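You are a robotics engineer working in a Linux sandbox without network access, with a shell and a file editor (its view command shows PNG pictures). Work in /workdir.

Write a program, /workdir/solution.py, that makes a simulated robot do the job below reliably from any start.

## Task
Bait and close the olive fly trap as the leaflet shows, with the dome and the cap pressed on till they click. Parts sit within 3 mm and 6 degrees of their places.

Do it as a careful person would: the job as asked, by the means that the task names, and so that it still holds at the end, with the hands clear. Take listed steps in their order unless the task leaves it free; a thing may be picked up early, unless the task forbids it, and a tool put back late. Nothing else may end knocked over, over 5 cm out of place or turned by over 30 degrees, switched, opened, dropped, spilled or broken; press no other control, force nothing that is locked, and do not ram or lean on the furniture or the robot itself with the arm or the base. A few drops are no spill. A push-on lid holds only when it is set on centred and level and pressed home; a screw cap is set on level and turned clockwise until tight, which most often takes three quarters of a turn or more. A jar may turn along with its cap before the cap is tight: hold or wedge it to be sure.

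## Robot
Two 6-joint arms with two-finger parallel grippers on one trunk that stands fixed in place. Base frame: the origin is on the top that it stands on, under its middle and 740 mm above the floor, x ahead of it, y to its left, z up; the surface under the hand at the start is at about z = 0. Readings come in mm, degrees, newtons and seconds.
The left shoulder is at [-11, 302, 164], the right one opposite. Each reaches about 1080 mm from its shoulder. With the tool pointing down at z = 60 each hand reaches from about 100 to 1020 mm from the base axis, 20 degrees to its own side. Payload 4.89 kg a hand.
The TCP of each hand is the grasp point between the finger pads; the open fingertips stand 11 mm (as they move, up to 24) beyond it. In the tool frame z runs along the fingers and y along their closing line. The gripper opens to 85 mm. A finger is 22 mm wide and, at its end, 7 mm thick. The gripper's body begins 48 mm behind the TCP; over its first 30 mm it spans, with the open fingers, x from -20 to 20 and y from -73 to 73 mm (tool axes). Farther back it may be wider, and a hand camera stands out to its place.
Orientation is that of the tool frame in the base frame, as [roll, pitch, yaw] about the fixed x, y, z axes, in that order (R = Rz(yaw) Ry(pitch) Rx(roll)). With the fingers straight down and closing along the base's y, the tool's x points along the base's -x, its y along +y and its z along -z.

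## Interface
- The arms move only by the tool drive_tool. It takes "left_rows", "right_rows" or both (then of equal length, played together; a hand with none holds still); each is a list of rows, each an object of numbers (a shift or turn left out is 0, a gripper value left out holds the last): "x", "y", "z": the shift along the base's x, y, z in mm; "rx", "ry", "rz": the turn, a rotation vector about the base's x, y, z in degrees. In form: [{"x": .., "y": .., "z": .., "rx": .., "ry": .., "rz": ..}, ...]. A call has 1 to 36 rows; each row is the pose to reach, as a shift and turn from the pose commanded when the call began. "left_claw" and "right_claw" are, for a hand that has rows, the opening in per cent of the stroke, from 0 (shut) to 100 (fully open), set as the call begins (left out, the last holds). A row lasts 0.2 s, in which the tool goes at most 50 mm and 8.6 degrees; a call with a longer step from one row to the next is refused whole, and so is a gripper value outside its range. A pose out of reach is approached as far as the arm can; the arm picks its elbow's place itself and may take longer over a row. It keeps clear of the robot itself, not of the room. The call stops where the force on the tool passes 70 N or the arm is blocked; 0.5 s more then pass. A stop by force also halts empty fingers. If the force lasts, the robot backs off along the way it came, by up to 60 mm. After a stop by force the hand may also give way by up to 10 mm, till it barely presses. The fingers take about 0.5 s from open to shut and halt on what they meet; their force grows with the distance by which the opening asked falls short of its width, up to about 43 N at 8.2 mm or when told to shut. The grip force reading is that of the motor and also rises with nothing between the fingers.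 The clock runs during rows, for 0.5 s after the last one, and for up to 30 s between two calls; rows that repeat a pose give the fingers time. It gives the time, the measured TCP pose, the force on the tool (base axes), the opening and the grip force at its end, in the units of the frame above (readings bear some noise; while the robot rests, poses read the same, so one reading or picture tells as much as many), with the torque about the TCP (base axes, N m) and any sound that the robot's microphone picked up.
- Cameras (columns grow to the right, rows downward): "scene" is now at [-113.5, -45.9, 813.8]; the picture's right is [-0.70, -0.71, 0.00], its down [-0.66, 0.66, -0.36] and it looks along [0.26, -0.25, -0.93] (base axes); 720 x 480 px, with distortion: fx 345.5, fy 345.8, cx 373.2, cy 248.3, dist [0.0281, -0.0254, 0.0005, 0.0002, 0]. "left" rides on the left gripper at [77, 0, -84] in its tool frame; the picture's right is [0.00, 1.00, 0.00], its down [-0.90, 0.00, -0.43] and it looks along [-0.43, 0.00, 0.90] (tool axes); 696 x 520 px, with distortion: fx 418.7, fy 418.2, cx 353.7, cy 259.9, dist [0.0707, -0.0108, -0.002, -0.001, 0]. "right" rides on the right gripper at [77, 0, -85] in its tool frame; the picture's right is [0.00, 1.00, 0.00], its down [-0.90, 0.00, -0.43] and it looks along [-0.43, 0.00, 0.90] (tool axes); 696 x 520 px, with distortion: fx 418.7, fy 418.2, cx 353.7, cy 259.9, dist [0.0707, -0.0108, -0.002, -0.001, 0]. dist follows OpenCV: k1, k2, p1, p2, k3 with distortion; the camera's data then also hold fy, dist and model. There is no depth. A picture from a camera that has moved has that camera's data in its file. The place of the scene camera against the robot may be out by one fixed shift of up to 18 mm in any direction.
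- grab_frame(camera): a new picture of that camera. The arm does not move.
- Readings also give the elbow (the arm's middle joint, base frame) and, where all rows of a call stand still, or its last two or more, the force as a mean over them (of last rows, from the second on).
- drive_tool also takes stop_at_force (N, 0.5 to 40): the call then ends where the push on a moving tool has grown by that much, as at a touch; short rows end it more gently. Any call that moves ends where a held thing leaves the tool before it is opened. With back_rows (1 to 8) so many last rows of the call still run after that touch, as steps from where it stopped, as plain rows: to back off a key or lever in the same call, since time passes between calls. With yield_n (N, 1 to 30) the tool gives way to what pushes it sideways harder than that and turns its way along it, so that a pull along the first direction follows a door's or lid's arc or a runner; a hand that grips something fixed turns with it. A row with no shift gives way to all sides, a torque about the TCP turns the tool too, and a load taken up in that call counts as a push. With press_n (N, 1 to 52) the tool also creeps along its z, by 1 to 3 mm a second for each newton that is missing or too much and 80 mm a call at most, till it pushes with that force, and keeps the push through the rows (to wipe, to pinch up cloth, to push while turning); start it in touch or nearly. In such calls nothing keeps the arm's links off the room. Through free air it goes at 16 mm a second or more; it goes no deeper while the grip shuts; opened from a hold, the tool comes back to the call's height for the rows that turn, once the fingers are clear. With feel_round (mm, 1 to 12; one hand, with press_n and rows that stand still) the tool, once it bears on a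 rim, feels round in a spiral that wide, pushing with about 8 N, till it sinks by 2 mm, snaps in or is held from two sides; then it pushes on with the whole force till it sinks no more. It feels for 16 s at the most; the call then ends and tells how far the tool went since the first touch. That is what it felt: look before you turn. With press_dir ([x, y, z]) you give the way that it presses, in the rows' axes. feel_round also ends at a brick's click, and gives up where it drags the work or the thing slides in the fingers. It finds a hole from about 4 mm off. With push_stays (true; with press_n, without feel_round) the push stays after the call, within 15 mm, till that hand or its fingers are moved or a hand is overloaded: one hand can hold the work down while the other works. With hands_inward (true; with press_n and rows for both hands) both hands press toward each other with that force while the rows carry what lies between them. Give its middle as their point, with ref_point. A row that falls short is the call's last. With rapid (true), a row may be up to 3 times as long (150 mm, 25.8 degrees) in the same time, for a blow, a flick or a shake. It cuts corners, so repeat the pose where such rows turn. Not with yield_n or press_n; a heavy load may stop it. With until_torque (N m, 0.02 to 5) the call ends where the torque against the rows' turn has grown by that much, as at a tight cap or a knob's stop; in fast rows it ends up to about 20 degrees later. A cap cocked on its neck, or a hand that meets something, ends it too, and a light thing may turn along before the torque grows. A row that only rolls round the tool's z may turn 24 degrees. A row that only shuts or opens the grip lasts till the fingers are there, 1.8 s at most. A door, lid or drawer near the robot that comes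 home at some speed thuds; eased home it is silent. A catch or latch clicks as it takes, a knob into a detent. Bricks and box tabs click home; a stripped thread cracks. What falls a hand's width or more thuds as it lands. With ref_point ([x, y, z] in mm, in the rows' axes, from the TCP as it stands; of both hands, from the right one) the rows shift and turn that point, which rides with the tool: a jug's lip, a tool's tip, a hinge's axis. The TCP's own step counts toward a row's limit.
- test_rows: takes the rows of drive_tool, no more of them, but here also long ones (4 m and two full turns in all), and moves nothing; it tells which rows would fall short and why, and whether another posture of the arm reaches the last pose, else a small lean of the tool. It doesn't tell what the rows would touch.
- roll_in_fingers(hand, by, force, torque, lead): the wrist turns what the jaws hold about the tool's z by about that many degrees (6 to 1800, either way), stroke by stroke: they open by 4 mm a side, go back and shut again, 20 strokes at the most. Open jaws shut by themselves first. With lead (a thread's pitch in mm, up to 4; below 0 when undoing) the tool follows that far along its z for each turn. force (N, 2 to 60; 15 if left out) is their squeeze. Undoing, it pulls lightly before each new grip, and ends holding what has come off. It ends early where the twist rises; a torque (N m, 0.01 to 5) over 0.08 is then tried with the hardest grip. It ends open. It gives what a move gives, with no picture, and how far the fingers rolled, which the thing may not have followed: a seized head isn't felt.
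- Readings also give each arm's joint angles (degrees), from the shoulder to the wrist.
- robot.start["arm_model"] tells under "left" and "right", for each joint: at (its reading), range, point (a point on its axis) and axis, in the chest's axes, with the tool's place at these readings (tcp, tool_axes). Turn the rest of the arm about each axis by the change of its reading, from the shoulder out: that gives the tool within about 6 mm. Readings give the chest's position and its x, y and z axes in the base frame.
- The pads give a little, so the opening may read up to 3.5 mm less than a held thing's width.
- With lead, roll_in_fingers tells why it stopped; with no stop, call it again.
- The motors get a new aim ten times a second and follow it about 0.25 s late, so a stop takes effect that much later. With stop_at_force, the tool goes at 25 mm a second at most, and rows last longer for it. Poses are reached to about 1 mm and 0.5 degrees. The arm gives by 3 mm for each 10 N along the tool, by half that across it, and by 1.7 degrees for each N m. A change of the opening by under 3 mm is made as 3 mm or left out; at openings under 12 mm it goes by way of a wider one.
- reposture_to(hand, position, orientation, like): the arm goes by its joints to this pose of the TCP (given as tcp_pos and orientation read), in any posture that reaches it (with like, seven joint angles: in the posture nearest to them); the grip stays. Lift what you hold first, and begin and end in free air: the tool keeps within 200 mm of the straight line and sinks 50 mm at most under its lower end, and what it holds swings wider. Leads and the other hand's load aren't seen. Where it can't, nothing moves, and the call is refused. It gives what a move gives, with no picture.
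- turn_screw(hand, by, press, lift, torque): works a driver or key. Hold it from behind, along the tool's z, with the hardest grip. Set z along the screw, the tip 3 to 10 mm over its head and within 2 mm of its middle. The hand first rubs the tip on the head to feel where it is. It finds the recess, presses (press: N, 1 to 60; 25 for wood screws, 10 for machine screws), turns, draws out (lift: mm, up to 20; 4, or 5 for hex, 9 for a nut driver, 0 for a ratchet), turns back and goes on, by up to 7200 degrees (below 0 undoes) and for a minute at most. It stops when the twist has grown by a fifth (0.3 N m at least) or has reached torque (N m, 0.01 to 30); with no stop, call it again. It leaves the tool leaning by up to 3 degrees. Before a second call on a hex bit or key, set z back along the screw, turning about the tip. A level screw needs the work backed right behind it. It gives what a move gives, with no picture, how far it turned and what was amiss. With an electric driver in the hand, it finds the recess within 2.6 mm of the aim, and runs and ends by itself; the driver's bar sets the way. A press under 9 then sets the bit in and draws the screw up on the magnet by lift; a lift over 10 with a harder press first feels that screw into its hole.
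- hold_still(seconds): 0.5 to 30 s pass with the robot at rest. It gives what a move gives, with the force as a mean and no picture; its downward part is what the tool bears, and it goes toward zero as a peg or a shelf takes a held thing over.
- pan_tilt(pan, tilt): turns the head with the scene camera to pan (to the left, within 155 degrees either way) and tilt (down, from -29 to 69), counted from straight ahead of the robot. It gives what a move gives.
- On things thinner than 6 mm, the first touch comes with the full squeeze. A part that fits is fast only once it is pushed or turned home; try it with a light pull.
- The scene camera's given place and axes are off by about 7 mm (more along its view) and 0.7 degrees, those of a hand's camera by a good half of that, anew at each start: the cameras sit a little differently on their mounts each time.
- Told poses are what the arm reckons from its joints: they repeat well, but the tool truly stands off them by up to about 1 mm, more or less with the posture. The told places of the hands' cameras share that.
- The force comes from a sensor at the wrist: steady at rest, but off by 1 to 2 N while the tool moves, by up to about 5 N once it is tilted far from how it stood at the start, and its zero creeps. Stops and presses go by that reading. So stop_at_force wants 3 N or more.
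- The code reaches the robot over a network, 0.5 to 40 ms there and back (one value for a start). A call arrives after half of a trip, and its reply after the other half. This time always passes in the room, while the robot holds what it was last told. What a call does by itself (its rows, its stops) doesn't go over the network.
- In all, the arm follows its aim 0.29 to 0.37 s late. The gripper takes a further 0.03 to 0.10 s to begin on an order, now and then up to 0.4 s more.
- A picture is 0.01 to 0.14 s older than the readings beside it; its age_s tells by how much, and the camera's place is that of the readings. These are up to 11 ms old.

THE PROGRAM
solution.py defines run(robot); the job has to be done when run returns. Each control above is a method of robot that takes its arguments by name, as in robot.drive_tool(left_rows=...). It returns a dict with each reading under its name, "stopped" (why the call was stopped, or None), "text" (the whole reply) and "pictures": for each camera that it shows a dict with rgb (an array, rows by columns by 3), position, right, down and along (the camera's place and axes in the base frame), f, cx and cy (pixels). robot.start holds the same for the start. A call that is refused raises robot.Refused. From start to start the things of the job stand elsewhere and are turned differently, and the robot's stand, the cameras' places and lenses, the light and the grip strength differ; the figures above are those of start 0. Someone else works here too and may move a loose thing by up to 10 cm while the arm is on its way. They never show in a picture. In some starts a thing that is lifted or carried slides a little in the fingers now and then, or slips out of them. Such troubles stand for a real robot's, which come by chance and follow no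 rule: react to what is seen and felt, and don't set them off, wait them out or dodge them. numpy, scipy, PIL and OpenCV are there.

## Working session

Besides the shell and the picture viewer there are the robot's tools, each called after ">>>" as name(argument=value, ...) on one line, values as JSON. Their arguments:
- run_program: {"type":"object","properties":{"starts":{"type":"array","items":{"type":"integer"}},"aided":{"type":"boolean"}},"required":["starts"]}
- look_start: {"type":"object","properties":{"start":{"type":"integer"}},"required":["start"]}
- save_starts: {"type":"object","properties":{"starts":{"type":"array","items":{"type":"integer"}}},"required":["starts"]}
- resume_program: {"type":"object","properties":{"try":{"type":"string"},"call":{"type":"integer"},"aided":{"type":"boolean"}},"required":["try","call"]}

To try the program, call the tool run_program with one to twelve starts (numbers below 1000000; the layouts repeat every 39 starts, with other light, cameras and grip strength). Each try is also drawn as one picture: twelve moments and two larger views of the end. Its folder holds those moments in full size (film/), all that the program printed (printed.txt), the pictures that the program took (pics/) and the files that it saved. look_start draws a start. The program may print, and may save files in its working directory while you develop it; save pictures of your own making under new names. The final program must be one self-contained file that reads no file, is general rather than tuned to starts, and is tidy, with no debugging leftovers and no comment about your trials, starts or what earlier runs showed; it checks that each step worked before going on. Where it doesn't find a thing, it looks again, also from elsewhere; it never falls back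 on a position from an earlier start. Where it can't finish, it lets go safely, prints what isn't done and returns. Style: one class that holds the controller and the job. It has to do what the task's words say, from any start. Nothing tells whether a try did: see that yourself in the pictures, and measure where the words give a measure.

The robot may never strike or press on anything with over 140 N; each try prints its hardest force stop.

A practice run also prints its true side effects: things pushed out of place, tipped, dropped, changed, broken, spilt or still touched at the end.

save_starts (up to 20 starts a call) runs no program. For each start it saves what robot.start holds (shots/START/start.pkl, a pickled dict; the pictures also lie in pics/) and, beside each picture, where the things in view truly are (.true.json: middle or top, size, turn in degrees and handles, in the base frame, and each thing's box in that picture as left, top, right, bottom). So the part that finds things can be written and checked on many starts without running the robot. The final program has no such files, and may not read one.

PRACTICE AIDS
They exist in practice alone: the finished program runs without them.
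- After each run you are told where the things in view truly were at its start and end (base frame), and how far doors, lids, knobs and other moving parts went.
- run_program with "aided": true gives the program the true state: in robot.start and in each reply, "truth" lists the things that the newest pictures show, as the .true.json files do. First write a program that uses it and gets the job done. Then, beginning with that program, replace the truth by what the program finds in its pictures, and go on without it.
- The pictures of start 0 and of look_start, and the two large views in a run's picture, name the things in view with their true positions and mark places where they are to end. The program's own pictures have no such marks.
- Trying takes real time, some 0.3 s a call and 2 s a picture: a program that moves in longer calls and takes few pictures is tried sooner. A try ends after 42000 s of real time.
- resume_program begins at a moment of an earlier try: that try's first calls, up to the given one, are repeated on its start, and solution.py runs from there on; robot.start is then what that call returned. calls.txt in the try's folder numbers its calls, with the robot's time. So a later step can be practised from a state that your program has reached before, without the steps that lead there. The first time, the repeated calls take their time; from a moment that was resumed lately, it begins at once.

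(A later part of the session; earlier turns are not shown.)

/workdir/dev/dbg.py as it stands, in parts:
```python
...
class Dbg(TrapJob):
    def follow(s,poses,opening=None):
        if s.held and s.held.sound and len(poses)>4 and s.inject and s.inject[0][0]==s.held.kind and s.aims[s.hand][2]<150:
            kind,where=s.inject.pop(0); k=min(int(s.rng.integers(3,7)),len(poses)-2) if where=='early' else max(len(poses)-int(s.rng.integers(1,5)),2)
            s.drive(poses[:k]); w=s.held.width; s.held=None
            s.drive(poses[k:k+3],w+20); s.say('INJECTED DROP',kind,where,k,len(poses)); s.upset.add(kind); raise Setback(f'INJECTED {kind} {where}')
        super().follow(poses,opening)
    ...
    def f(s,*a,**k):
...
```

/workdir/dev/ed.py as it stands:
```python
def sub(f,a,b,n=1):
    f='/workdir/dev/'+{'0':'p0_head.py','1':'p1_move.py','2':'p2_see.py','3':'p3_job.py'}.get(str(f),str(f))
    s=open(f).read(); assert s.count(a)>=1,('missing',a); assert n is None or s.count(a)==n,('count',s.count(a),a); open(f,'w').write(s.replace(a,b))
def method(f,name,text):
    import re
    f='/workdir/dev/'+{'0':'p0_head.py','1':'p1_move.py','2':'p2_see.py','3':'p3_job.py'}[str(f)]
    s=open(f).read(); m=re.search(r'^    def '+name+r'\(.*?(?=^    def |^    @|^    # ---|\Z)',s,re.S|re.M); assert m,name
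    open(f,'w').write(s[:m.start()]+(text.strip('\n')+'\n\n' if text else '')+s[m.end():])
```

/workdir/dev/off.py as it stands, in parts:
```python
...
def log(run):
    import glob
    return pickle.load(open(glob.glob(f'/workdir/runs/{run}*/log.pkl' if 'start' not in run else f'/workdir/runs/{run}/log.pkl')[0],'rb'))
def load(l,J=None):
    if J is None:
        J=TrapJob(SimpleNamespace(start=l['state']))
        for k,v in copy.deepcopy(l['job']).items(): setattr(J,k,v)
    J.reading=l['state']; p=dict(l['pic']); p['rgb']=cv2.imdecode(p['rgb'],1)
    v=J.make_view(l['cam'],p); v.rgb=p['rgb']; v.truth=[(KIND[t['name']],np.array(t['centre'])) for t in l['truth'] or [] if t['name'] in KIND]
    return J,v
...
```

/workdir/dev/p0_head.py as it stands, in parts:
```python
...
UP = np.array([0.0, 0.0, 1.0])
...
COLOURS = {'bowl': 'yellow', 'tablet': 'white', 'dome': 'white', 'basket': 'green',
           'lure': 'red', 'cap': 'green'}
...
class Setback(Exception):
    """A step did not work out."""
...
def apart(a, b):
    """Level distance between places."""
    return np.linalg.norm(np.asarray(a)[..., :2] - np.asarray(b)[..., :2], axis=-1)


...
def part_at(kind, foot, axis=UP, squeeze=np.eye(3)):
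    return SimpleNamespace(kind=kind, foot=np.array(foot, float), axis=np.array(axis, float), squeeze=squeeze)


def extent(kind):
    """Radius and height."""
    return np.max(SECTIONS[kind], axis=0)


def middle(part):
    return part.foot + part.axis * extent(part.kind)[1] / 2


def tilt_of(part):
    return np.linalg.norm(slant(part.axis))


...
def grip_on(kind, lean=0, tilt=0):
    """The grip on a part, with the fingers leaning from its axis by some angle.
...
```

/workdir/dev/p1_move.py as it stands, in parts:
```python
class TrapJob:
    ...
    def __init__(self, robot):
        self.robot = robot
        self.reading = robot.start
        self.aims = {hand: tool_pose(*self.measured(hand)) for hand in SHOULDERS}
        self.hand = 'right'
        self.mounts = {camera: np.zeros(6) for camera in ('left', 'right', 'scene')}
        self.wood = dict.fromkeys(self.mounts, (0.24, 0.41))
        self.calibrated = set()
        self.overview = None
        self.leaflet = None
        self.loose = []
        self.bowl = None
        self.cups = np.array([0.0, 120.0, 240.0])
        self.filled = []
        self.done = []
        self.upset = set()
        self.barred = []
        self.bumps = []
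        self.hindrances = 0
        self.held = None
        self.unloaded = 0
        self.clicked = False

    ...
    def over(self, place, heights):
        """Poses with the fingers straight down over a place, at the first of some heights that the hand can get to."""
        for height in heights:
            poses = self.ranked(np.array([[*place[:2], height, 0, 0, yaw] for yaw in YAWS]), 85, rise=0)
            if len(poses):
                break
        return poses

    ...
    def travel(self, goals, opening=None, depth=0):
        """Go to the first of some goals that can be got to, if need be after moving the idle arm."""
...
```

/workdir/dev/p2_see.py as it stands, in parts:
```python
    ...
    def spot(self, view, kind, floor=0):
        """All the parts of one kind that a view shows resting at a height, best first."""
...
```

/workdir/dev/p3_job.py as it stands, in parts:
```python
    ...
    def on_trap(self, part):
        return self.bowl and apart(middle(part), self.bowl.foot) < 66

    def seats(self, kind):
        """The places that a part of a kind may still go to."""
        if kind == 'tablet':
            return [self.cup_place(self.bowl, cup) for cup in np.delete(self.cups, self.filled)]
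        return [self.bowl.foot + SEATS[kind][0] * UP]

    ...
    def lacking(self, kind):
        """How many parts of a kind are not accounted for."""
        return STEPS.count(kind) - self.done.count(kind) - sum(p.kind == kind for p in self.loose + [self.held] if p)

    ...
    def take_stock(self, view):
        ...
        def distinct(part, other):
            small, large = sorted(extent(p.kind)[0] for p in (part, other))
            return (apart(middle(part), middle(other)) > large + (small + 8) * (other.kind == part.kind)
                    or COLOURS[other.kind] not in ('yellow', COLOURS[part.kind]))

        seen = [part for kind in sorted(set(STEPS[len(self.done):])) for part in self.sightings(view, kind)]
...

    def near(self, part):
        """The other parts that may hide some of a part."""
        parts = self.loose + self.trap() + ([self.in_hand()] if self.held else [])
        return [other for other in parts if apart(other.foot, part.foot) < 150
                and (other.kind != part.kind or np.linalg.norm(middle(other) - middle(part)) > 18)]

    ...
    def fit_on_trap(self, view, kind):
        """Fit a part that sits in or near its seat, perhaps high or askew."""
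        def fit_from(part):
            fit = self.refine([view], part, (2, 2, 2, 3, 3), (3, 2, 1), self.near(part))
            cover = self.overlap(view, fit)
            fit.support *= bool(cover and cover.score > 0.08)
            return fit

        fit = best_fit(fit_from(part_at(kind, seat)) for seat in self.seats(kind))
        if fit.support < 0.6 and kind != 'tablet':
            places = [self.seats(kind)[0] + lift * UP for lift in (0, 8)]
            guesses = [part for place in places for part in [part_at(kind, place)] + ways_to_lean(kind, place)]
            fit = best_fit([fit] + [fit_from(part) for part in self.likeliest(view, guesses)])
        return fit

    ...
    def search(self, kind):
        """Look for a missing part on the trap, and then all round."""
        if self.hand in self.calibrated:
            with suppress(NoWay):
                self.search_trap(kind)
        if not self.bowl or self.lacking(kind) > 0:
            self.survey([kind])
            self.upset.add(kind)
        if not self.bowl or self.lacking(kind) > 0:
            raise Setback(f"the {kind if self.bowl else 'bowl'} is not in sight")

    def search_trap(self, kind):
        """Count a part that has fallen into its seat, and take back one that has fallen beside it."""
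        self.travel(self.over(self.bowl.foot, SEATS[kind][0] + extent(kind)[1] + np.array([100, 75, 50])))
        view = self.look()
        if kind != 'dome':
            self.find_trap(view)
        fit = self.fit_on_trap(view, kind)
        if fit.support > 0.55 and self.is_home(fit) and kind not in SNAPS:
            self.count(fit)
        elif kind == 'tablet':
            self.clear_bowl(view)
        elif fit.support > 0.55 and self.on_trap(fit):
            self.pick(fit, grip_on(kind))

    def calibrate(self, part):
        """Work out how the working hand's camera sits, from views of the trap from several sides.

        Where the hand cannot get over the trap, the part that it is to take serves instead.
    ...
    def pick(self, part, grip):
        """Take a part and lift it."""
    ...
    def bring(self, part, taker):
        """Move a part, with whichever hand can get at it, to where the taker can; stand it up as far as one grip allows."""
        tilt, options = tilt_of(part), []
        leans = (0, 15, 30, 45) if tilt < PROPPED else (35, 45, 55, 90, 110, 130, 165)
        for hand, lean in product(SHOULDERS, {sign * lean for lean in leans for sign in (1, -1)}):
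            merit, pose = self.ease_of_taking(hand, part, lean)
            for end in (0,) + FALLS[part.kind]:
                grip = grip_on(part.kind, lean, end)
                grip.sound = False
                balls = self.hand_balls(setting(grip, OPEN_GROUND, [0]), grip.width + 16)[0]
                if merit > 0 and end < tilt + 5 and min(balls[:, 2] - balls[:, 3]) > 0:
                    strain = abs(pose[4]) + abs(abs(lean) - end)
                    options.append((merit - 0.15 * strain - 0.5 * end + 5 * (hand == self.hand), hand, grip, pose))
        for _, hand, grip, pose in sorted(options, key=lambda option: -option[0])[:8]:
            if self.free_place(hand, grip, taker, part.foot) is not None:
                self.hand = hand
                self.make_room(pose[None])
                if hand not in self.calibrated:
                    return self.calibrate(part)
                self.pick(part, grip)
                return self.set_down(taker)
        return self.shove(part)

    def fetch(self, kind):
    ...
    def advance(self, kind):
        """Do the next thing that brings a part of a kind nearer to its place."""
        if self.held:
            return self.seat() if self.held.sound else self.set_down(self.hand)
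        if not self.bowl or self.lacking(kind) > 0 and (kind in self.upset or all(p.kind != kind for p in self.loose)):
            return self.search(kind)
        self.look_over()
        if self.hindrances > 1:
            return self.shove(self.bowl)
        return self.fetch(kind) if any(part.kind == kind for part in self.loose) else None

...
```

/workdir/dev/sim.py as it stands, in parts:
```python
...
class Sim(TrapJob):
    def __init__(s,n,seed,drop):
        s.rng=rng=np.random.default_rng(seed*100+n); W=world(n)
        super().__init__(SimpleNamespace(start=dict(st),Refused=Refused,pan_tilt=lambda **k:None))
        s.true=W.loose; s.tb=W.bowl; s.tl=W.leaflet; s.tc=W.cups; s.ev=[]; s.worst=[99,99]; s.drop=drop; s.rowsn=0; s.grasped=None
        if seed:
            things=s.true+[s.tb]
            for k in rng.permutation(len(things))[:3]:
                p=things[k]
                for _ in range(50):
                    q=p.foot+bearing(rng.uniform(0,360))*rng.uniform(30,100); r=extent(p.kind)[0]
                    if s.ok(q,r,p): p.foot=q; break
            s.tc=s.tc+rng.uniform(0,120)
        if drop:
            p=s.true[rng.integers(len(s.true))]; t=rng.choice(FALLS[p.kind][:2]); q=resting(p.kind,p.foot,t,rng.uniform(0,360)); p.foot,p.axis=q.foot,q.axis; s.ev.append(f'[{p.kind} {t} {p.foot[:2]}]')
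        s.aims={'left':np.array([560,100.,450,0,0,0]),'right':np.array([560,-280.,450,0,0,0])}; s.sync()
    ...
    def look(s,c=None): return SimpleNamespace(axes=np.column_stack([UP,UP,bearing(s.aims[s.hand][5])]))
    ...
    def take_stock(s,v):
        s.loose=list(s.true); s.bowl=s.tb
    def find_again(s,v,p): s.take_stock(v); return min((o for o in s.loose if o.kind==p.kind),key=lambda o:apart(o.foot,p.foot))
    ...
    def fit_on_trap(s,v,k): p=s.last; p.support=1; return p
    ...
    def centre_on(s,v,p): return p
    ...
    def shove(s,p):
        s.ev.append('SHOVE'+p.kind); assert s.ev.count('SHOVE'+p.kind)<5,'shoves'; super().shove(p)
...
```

View /workdir/dev/sheet.jpg

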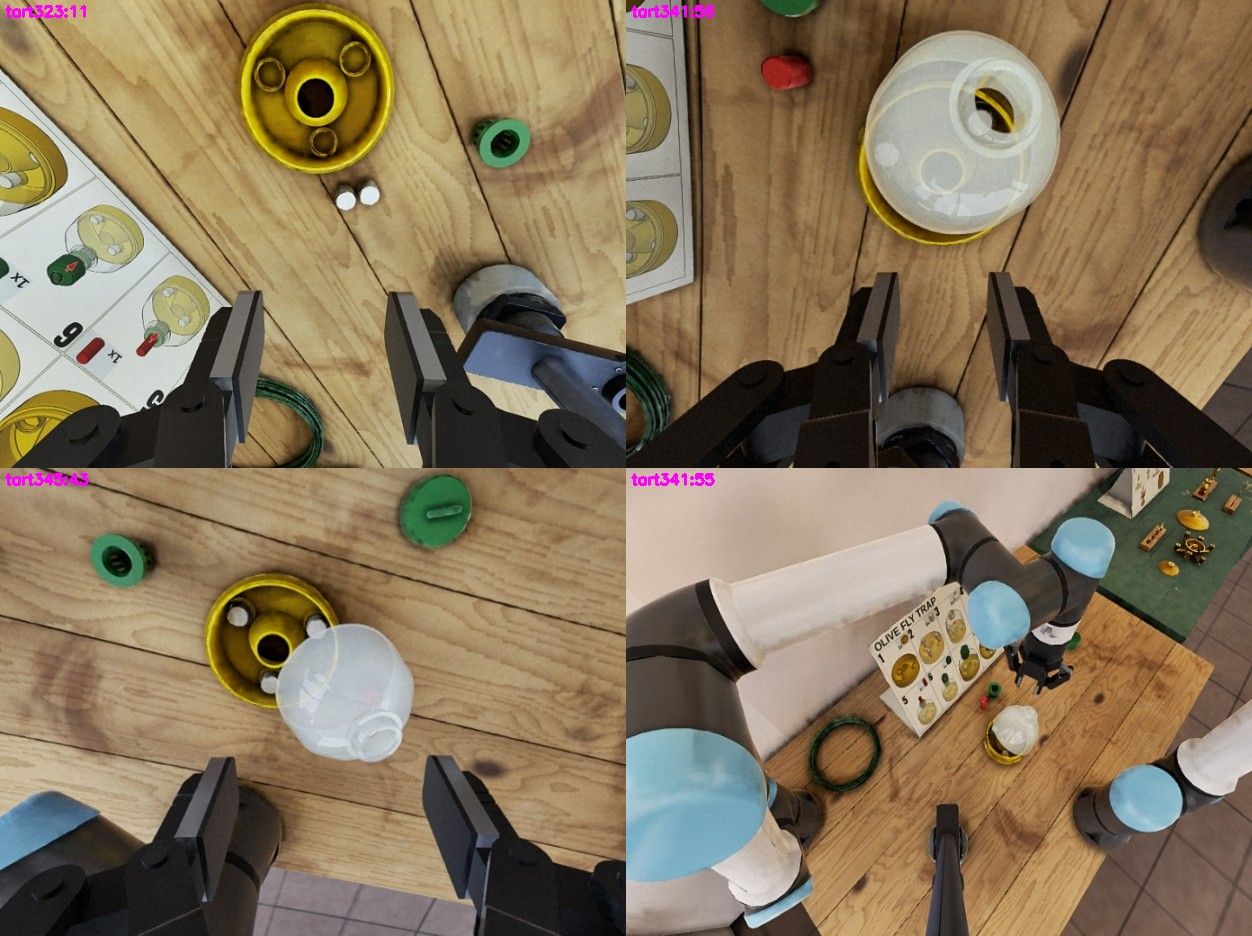

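```bash
cd /workdir/dev; cat > e20.py <<'E'
from ed import *
sub(1,"        self.upset = set()\n","        self.upset = set()\n        self.mislaid = False\n")
sub(1,"""                self.upset.add(kind)
                raise Setback(f'the {kind} slipped""","""                self.lose(kind)
                raise Setback(f'the {kind} slipped""")
sub(3,"""                self.upset.add(kind)
                raise Setback(f'the {kind} does not sit right')""","""                self.lose(kind)
                raise Setback(f'the {kind} does not sit right')""")
sub(3,"""    def near(self, part):""",'''    def lose(self, kind):
        """Note that a part may lie anywhere and any way up."""
        self.upset.add(kind)
        self.mislaid = True

    def near(self, part):''')
sub(3,"""        if not self.bowl or self.lacking(kind) > 0 and (kind in self.upset or all(p.kind != kind for p in self.loose)):
            return self.search(kind)
""","""        mislaid, self.mislaid = self.mislaid, False
        if not self.bowl or self.lacking(kind) > 0 and (mislaid or all(part.kind != kind for part in self.loose)):
            return self.search(kind)
""")
sub(3,"apart(middle(part), self.bowl.foot) < 66","apart(middle(part), self.bowl.foot) < 67")
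sub(3,"""            small, large = sorted(extent(p.kind)[0] for p in (part, other))
            return (apart(middle(part), middle(other)) > large + (small + 8) * (other.kind == part.kind)
""","""            small, large = sorted(extent(p.kind)[0] for p in (part, other))
            together = any(p is part for p in known) == any(p is other for p in known)
            return (apart(middle(part), middle(other)) > large + (small + 8 - 11 * together) * (other.kind == part.kind)
""")
sub(3,"""            places = [self.seats(kind)[0] + lift * UP for lift in (0, 8)]
""","""            seen = self.centre_on(view, part_at(kind, self.seats(kind)[0]))
            places = [seen.foot + lift * UP for lift in ((-33, -18, -3) if kind == 'dome' else (0, 8))]
""")
sub(3,"if fit.support < 0.6 and kind != 'tablet':","if fit.support < (0.75 if kind == 'dome' else 0.6) and kind != 'tablet':")
sub(3,"""        elif fit.support > 0.55 and self.on_trap(fit):
            self.pick(fit, grip_on(kind))
""","""        elif fit.support > 0.55 and self.on_trap(fit):
            self.pick(fit, grip_on(kind))
        elif fit.support > 0.55:
            fit.doubt = 1
            self.loose.append(fit)
""")
sub(3,"""        return self.shove(part)
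""","""        if part.kind in self.upset and part.doubt > 5 and self.hand in self.calibrated:
            with suppress(NoWay):
                self.travel(self.over(middle(part), extent(part.kind)[1] + np.array([130, 100, 170])), 60)
                return self.find_again(self.look(), part)
        return self.shove(part)
""")
sub('dbg.py',"s.upset.add(kind); raise","s.lose(kind); raise")
sub('sim.py',"p.foot,p.axis=q.foot,q.axis;","p.foot,p.axis=q.foot,q.axis; p.doubt=1;")
E
python3 e20.py; python3 - <<'E'
from off import *
for run,idx in (('028_start323',(11,13,12,15,16)),):
  L=log(run); J=None
  for i in idx:
    J,v=load(L[i],J); J.take_stock(v); print(i,v.camera,[(middle(p)[:2].round(),round(tilt_of(p)),round(p.doubt)) for p in J.loose if p.kind=='tablet'],[(middle(p)[:2].round(),round(p.cover.score,2),round(p.cover.ground,2)) for p in J.spot(v,'tablet')])
L=log('028_start341'); print([t for t in L[56]['truth'] if 'dome' in t['name']])
J,v=load(L[56]); t=time.time(); f=J.fit_on_trap(v,'dome'); print(middle(f),tilt_of(f),f.support,time.time()-t)
L=log('028_start345'); print([t for t in L[43]['truth'] if 'dome' in t['name']])
J,v=load(L[43]); J.take_stock(v); f=J.find_again(v,[p for p in J.loose if p.kind=='dome'][0]); print(middle(f),tilt_of(f))
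E
```

```text
11 right [(array([195., -91.]), 0, 7), (array([ 139., -291.]), 0, 33)] [(array([194., -88.]), np.float64(0.7), np.float64(0.98)), (array([215., -76.]), np.float64(0.68), np.float64(0.99))]
13 right [(array([195., -91.]), 0, 8), (array([ 139., -291.]), 0, 34)] [(array([210., -70.]), np.float64(0.66), np.float64(0.89))]
12 scene [(array([195., -91.]), 0, 9), (array([ 139., -291.]), 0, 30)] [(array([ 139., -291.]), np.float64(0.82), np.float64(1.0))]
15 left [(array([195., -91.]), 0, 10), (array([ 127., -292.]), 0, 27)] [(array([ 127., -292.]), np.float64(0.94), np.float64(0.91)), (array([203., -77.]), np.float64(0.56), np.float64(0.54))]
16 scene [(array([195., -91.]), 0, 11), (array([ 127., -292.]), 0, 28)] [(array([198., -88.]), np.float64(0.56), np.float64(0.57))]
[{'name': 'clear trap dome', 'centre': [282.0, -216.0, 74.0], 'size': [134.0, 133.0, 95.0], 'yaw': -148.0, 'tilt': 29, 'foot_top_z': [-1.0, 149.0]}]
[ 281.61 -216.33   73.64] 29.203472852795382 0.934640522875817 8.468877792358398
[{'name': 'clear trap dome', 'centre': [305.0, -318.0, 70.0], 'size': [134.0, 133.0, 95.0], 'yaw': -11.0, 'tilt': 23, 'foot_top_z': [-11.0, 151.0]}]
[ 306.12 -316.93   71.44] 22.746793266153386
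```

```bash
cd /workdir/dev; cat > e21.py <<'E'
from ed import *
sub(3,"""            together = any(p is part for p in known) == any(p is other for p in known)
            return (apart(middle(part), middle(other)) > large + (small + 8 - 11 * together) * (other.kind == part.kind)
                    or COLOURS[other.kind] not in ('yellow', COLOURS[part.kind]))
""","""            least = large + (small - 4 + min(0.3 * part.doubt, 12)) * (other.kind == part.kind)
            return apart(middle(part), middle(other)) > least or COLOURS[other.kind] not in ('yellow', COLOURS[part.kind])
""")
E
python3 e21.py; cat > stockchk.py <<'E'
"""replay take_stock over logged tries and report phantoms / misses"""
from off import *
import glob
for run in sorted(sum((glob.glob('/workdir/runs/'+a+'*') for a in sys.argv[1:]),[])):
    try: L=pickle.load(open(run+'/log.pkl','rb'))
    except Exception: continue
    o=[]; T={}
    for i,l in enumerate(L[:45]):
        if not l['job']['leaflet'] or l['job']['held'] or len(l['job']['done'])>2: continue
        J,v=load(l); J.take_stock(v)
        n=sum(p.kind=='tablet' for p in J.loose)+len(J.done)
        if n>3 or any(sum(p.kind==k for p in J.loose)>1 for k in('dome','basket','lure','cap')): o.append((i,[(p.kind[0],*middle(p)[:2].round().astype(int).tolist(),round(p.doubt)) for p in J.loose if J.lacking(p.kind)<0]))
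    print(run[-12:],len(o),o[:2])
E
python3 - <<'E'
from off import *
for run,idx in (('028_start323',(11,13,12,15,16)),):
  L=log(run); J=None
  for i in idx:
    J,v=load(L[i],J); J.take_stock(v); print(i,v.camera,[(middle(p)[:2].round(),round(tilt_of(p)),round(p.doubt)) for p in J.loose if p.kind=='tablet'])
E
export OMP_NUM_THREADS=1; (timeout 500 python3 stockchk.py 024 > a.txt &  timeout 500 python3 stockchk.py 028 > b.txt; wait); cut -c1-300 a.txt b.txt
```

```text
11 right [(array([195., -91.]), 0, 7), (array([215., -76.]), 0, 18), (array([ 139., -291.]), 0, 33)]
13 right [(array([195., -91.]), 0, 8), (array([210., -70.]), 90, 15), (array([ 139., -291.]), 0, 34)]
12 scene [(array([195., -91.]), 0, 9), (array([210., -70.]), 90, 16), (array([ 139., -291.]), 0, 30)]
15 left [(array([195., -91.]), 0, 10), (array([210., -70.]), 90, 17), (array([ 127., -292.]), 0, 27)]
16 scene [(array([195., -91.]), 0, 11), (array([210., -70.]), 90, 18), (array([ 127., -292.]), 0, 28)]
/024_start19 18 [(11, [('t', 355, -325, 10), ('t', 163, -376, 11), ('t', 563, -145, 21), ('t', 396, -151, 25)]), (12, [('t', 163, -376, 11), ('t', 355, -325, 13), ('t', 563, -145, 21), ('t', 396, -151, 25)])]
/024_start26 0 []
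/024_start28 0 []
/024_start29 1 [(27, [('t', 157, -140, 2), ('t', 332, 40, 19)])]
/024_start30 0 []
/024_start31 2 [(2, [('t', 156, 15, 27), ('t', 188, -291, 28), ('t', 170, 35, 29), ('t', 51, -177, 30)]), (3, [('t', 170, 35, 28), ('t', 156, 15, 28), ('t', 188, -291, 29), ('t', 51, -177, 29)])]
/024_start32 0 []
/024_start33 0 []
/024_start35 0 []
/024_start36 0 []
/024_start37 0 []
/024_start38 3 [(36, [('b', 245, -510, 15), ('b', 133, -36, 38)]), (37, [('b', 245, -510, 16), ('b', 133, -36, 39)])]
028_start303 2 [(2, [('t', 187, -38, 24), ('l', 88, -259, 26), ('t', 235, 25, 29), ('t', 195, -12, 30), ('t', 244, 51, 31), ('l', 95, -235, 32)]), (3, [('t', 187, -38, 25), ('l', 88, -259, 27), ('t', 196, -13, 29), ('t', 235, 25, 30), ('t', 243, 51, 30), ('l', 95, -235, 32), ('t', 165, -325, 44)])]
028_start308 2 [(2, [('t', 247, 44, 24), ('t', 361, -63, 27), ('t', 288, -76, 27), ('t', 225, 30, 30)]), (3, [('t', 247, 44, 25), ('t', 361, -63, 28), ('t', 225, 30, 28), ('t', 288, -76, 28), ('t', 340, -76, 30)])]
028_start314 0 []
028_start319 0 []
028_start323 0 []
028_start327 0 []
028_start331 7 [(8, [('t', 362, -325, 13), ('t', 160, -381, 13), ('t', 390, -150, 23), ('t', 419, -153, 42)]), (9, [('t', 365, -327, 10), ('t', 160, -381, 14), ('t', 390, -150, 24), ('t', 419, -153, 43)])]
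028_start336 0 []
028_start341 0 []
028_start345 0 []
```

```bash
cd /workdir/dev; ls; wc -l p*.py; cat build.sh inj.sh par.sh
```

```text
a.txt
a4.py
b.txt
base.py
build.sh
c1.py
c2.py
cam.py
capturn.py
crop.py
ctx.sh
data.py
dbg.py
e1.py
e10.py
e11.py
e12.py
e13.py
e14.py
e15.py
e16.py
e17.py
e18.py
e19.py
e2.py
e20.py
e21.py
e3.py
e4.py
e5.py
e6.py
e7.py
e8.py
e9.py
ed.py
ev.sh
final_a.py
good_024_dbg.py
h2.py
hough.py
inj.sh
kin.py
l0.txt
l1.txt
lay.pkl
layouts.png
loopchk.py
loopset.pkl
loopset.py
loopshow.py
looptry.py
looptry2.py
m0.jpg
m12.jpg
m18.jpg
m24.jpg
m30.jpg
m36.jpg
m6.jpg
mont.py
off.py
p0_head.py
p1_move.py
p2_see.py
p3_job.py
p4_run.py
par.sh
plan_test.py
plot.py
pr.py
probe.py
s1.jpg
s1.txt
s2.jpg
s2.txt
sheet.jpg
sheet.py
sim.py
sim_why.py
simlog.txt
stockchk.py
t.py
t1.py
t2.py
t3.py
t4.py
t5.py
t6.py
t7.py
t8.py
t9.py
tab.py
tab.txt
vis.py
why.py
why2.py
  239 p0_head.py
  304 p1_move.py
  314 p2_see.py
  698 p3_job.py
    2 p4_run.py
   24 plan_test.py
   25 plot.py
   14 pr.py
   11 probe.py
 1631 total
#!/bin/bash
cd /workdir/dev
if [ "$1" = final ]; then cat p0_head.py p1_move.py p2_see.py p3_job.py p4_run.py > ../solution.py; else cat p0_head.py p1_move.py p2_see.py p3_job.py dbg.py > ../solution.py; fi
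python3 -m py_compile ../solution.py && wc -l ../solution.py; rm -rf ../__pycache__
#!/bin/bash
# inj.sh "[('tablet','early'),...]"
cd /workdir/dev; ./build.sh; sed -i "s/^INJECT=.*/INJECT=$1/" ../solution.py; grep ^INJECT ../solution.py
#!/bin/bash
cd /workdir/dev; export OMP_NUM_THREADS=1 OPENBLAS_NUM_THREADS=1
python3 sim.py 0 19 "$@" > s1.txt 2>&1 &  python3 sim.py 20 38 "$@" > s2.txt 2>&1; wait; cat s1.txt s2.txt | sed "s/^/s$1 /" | cut -c1-330
```

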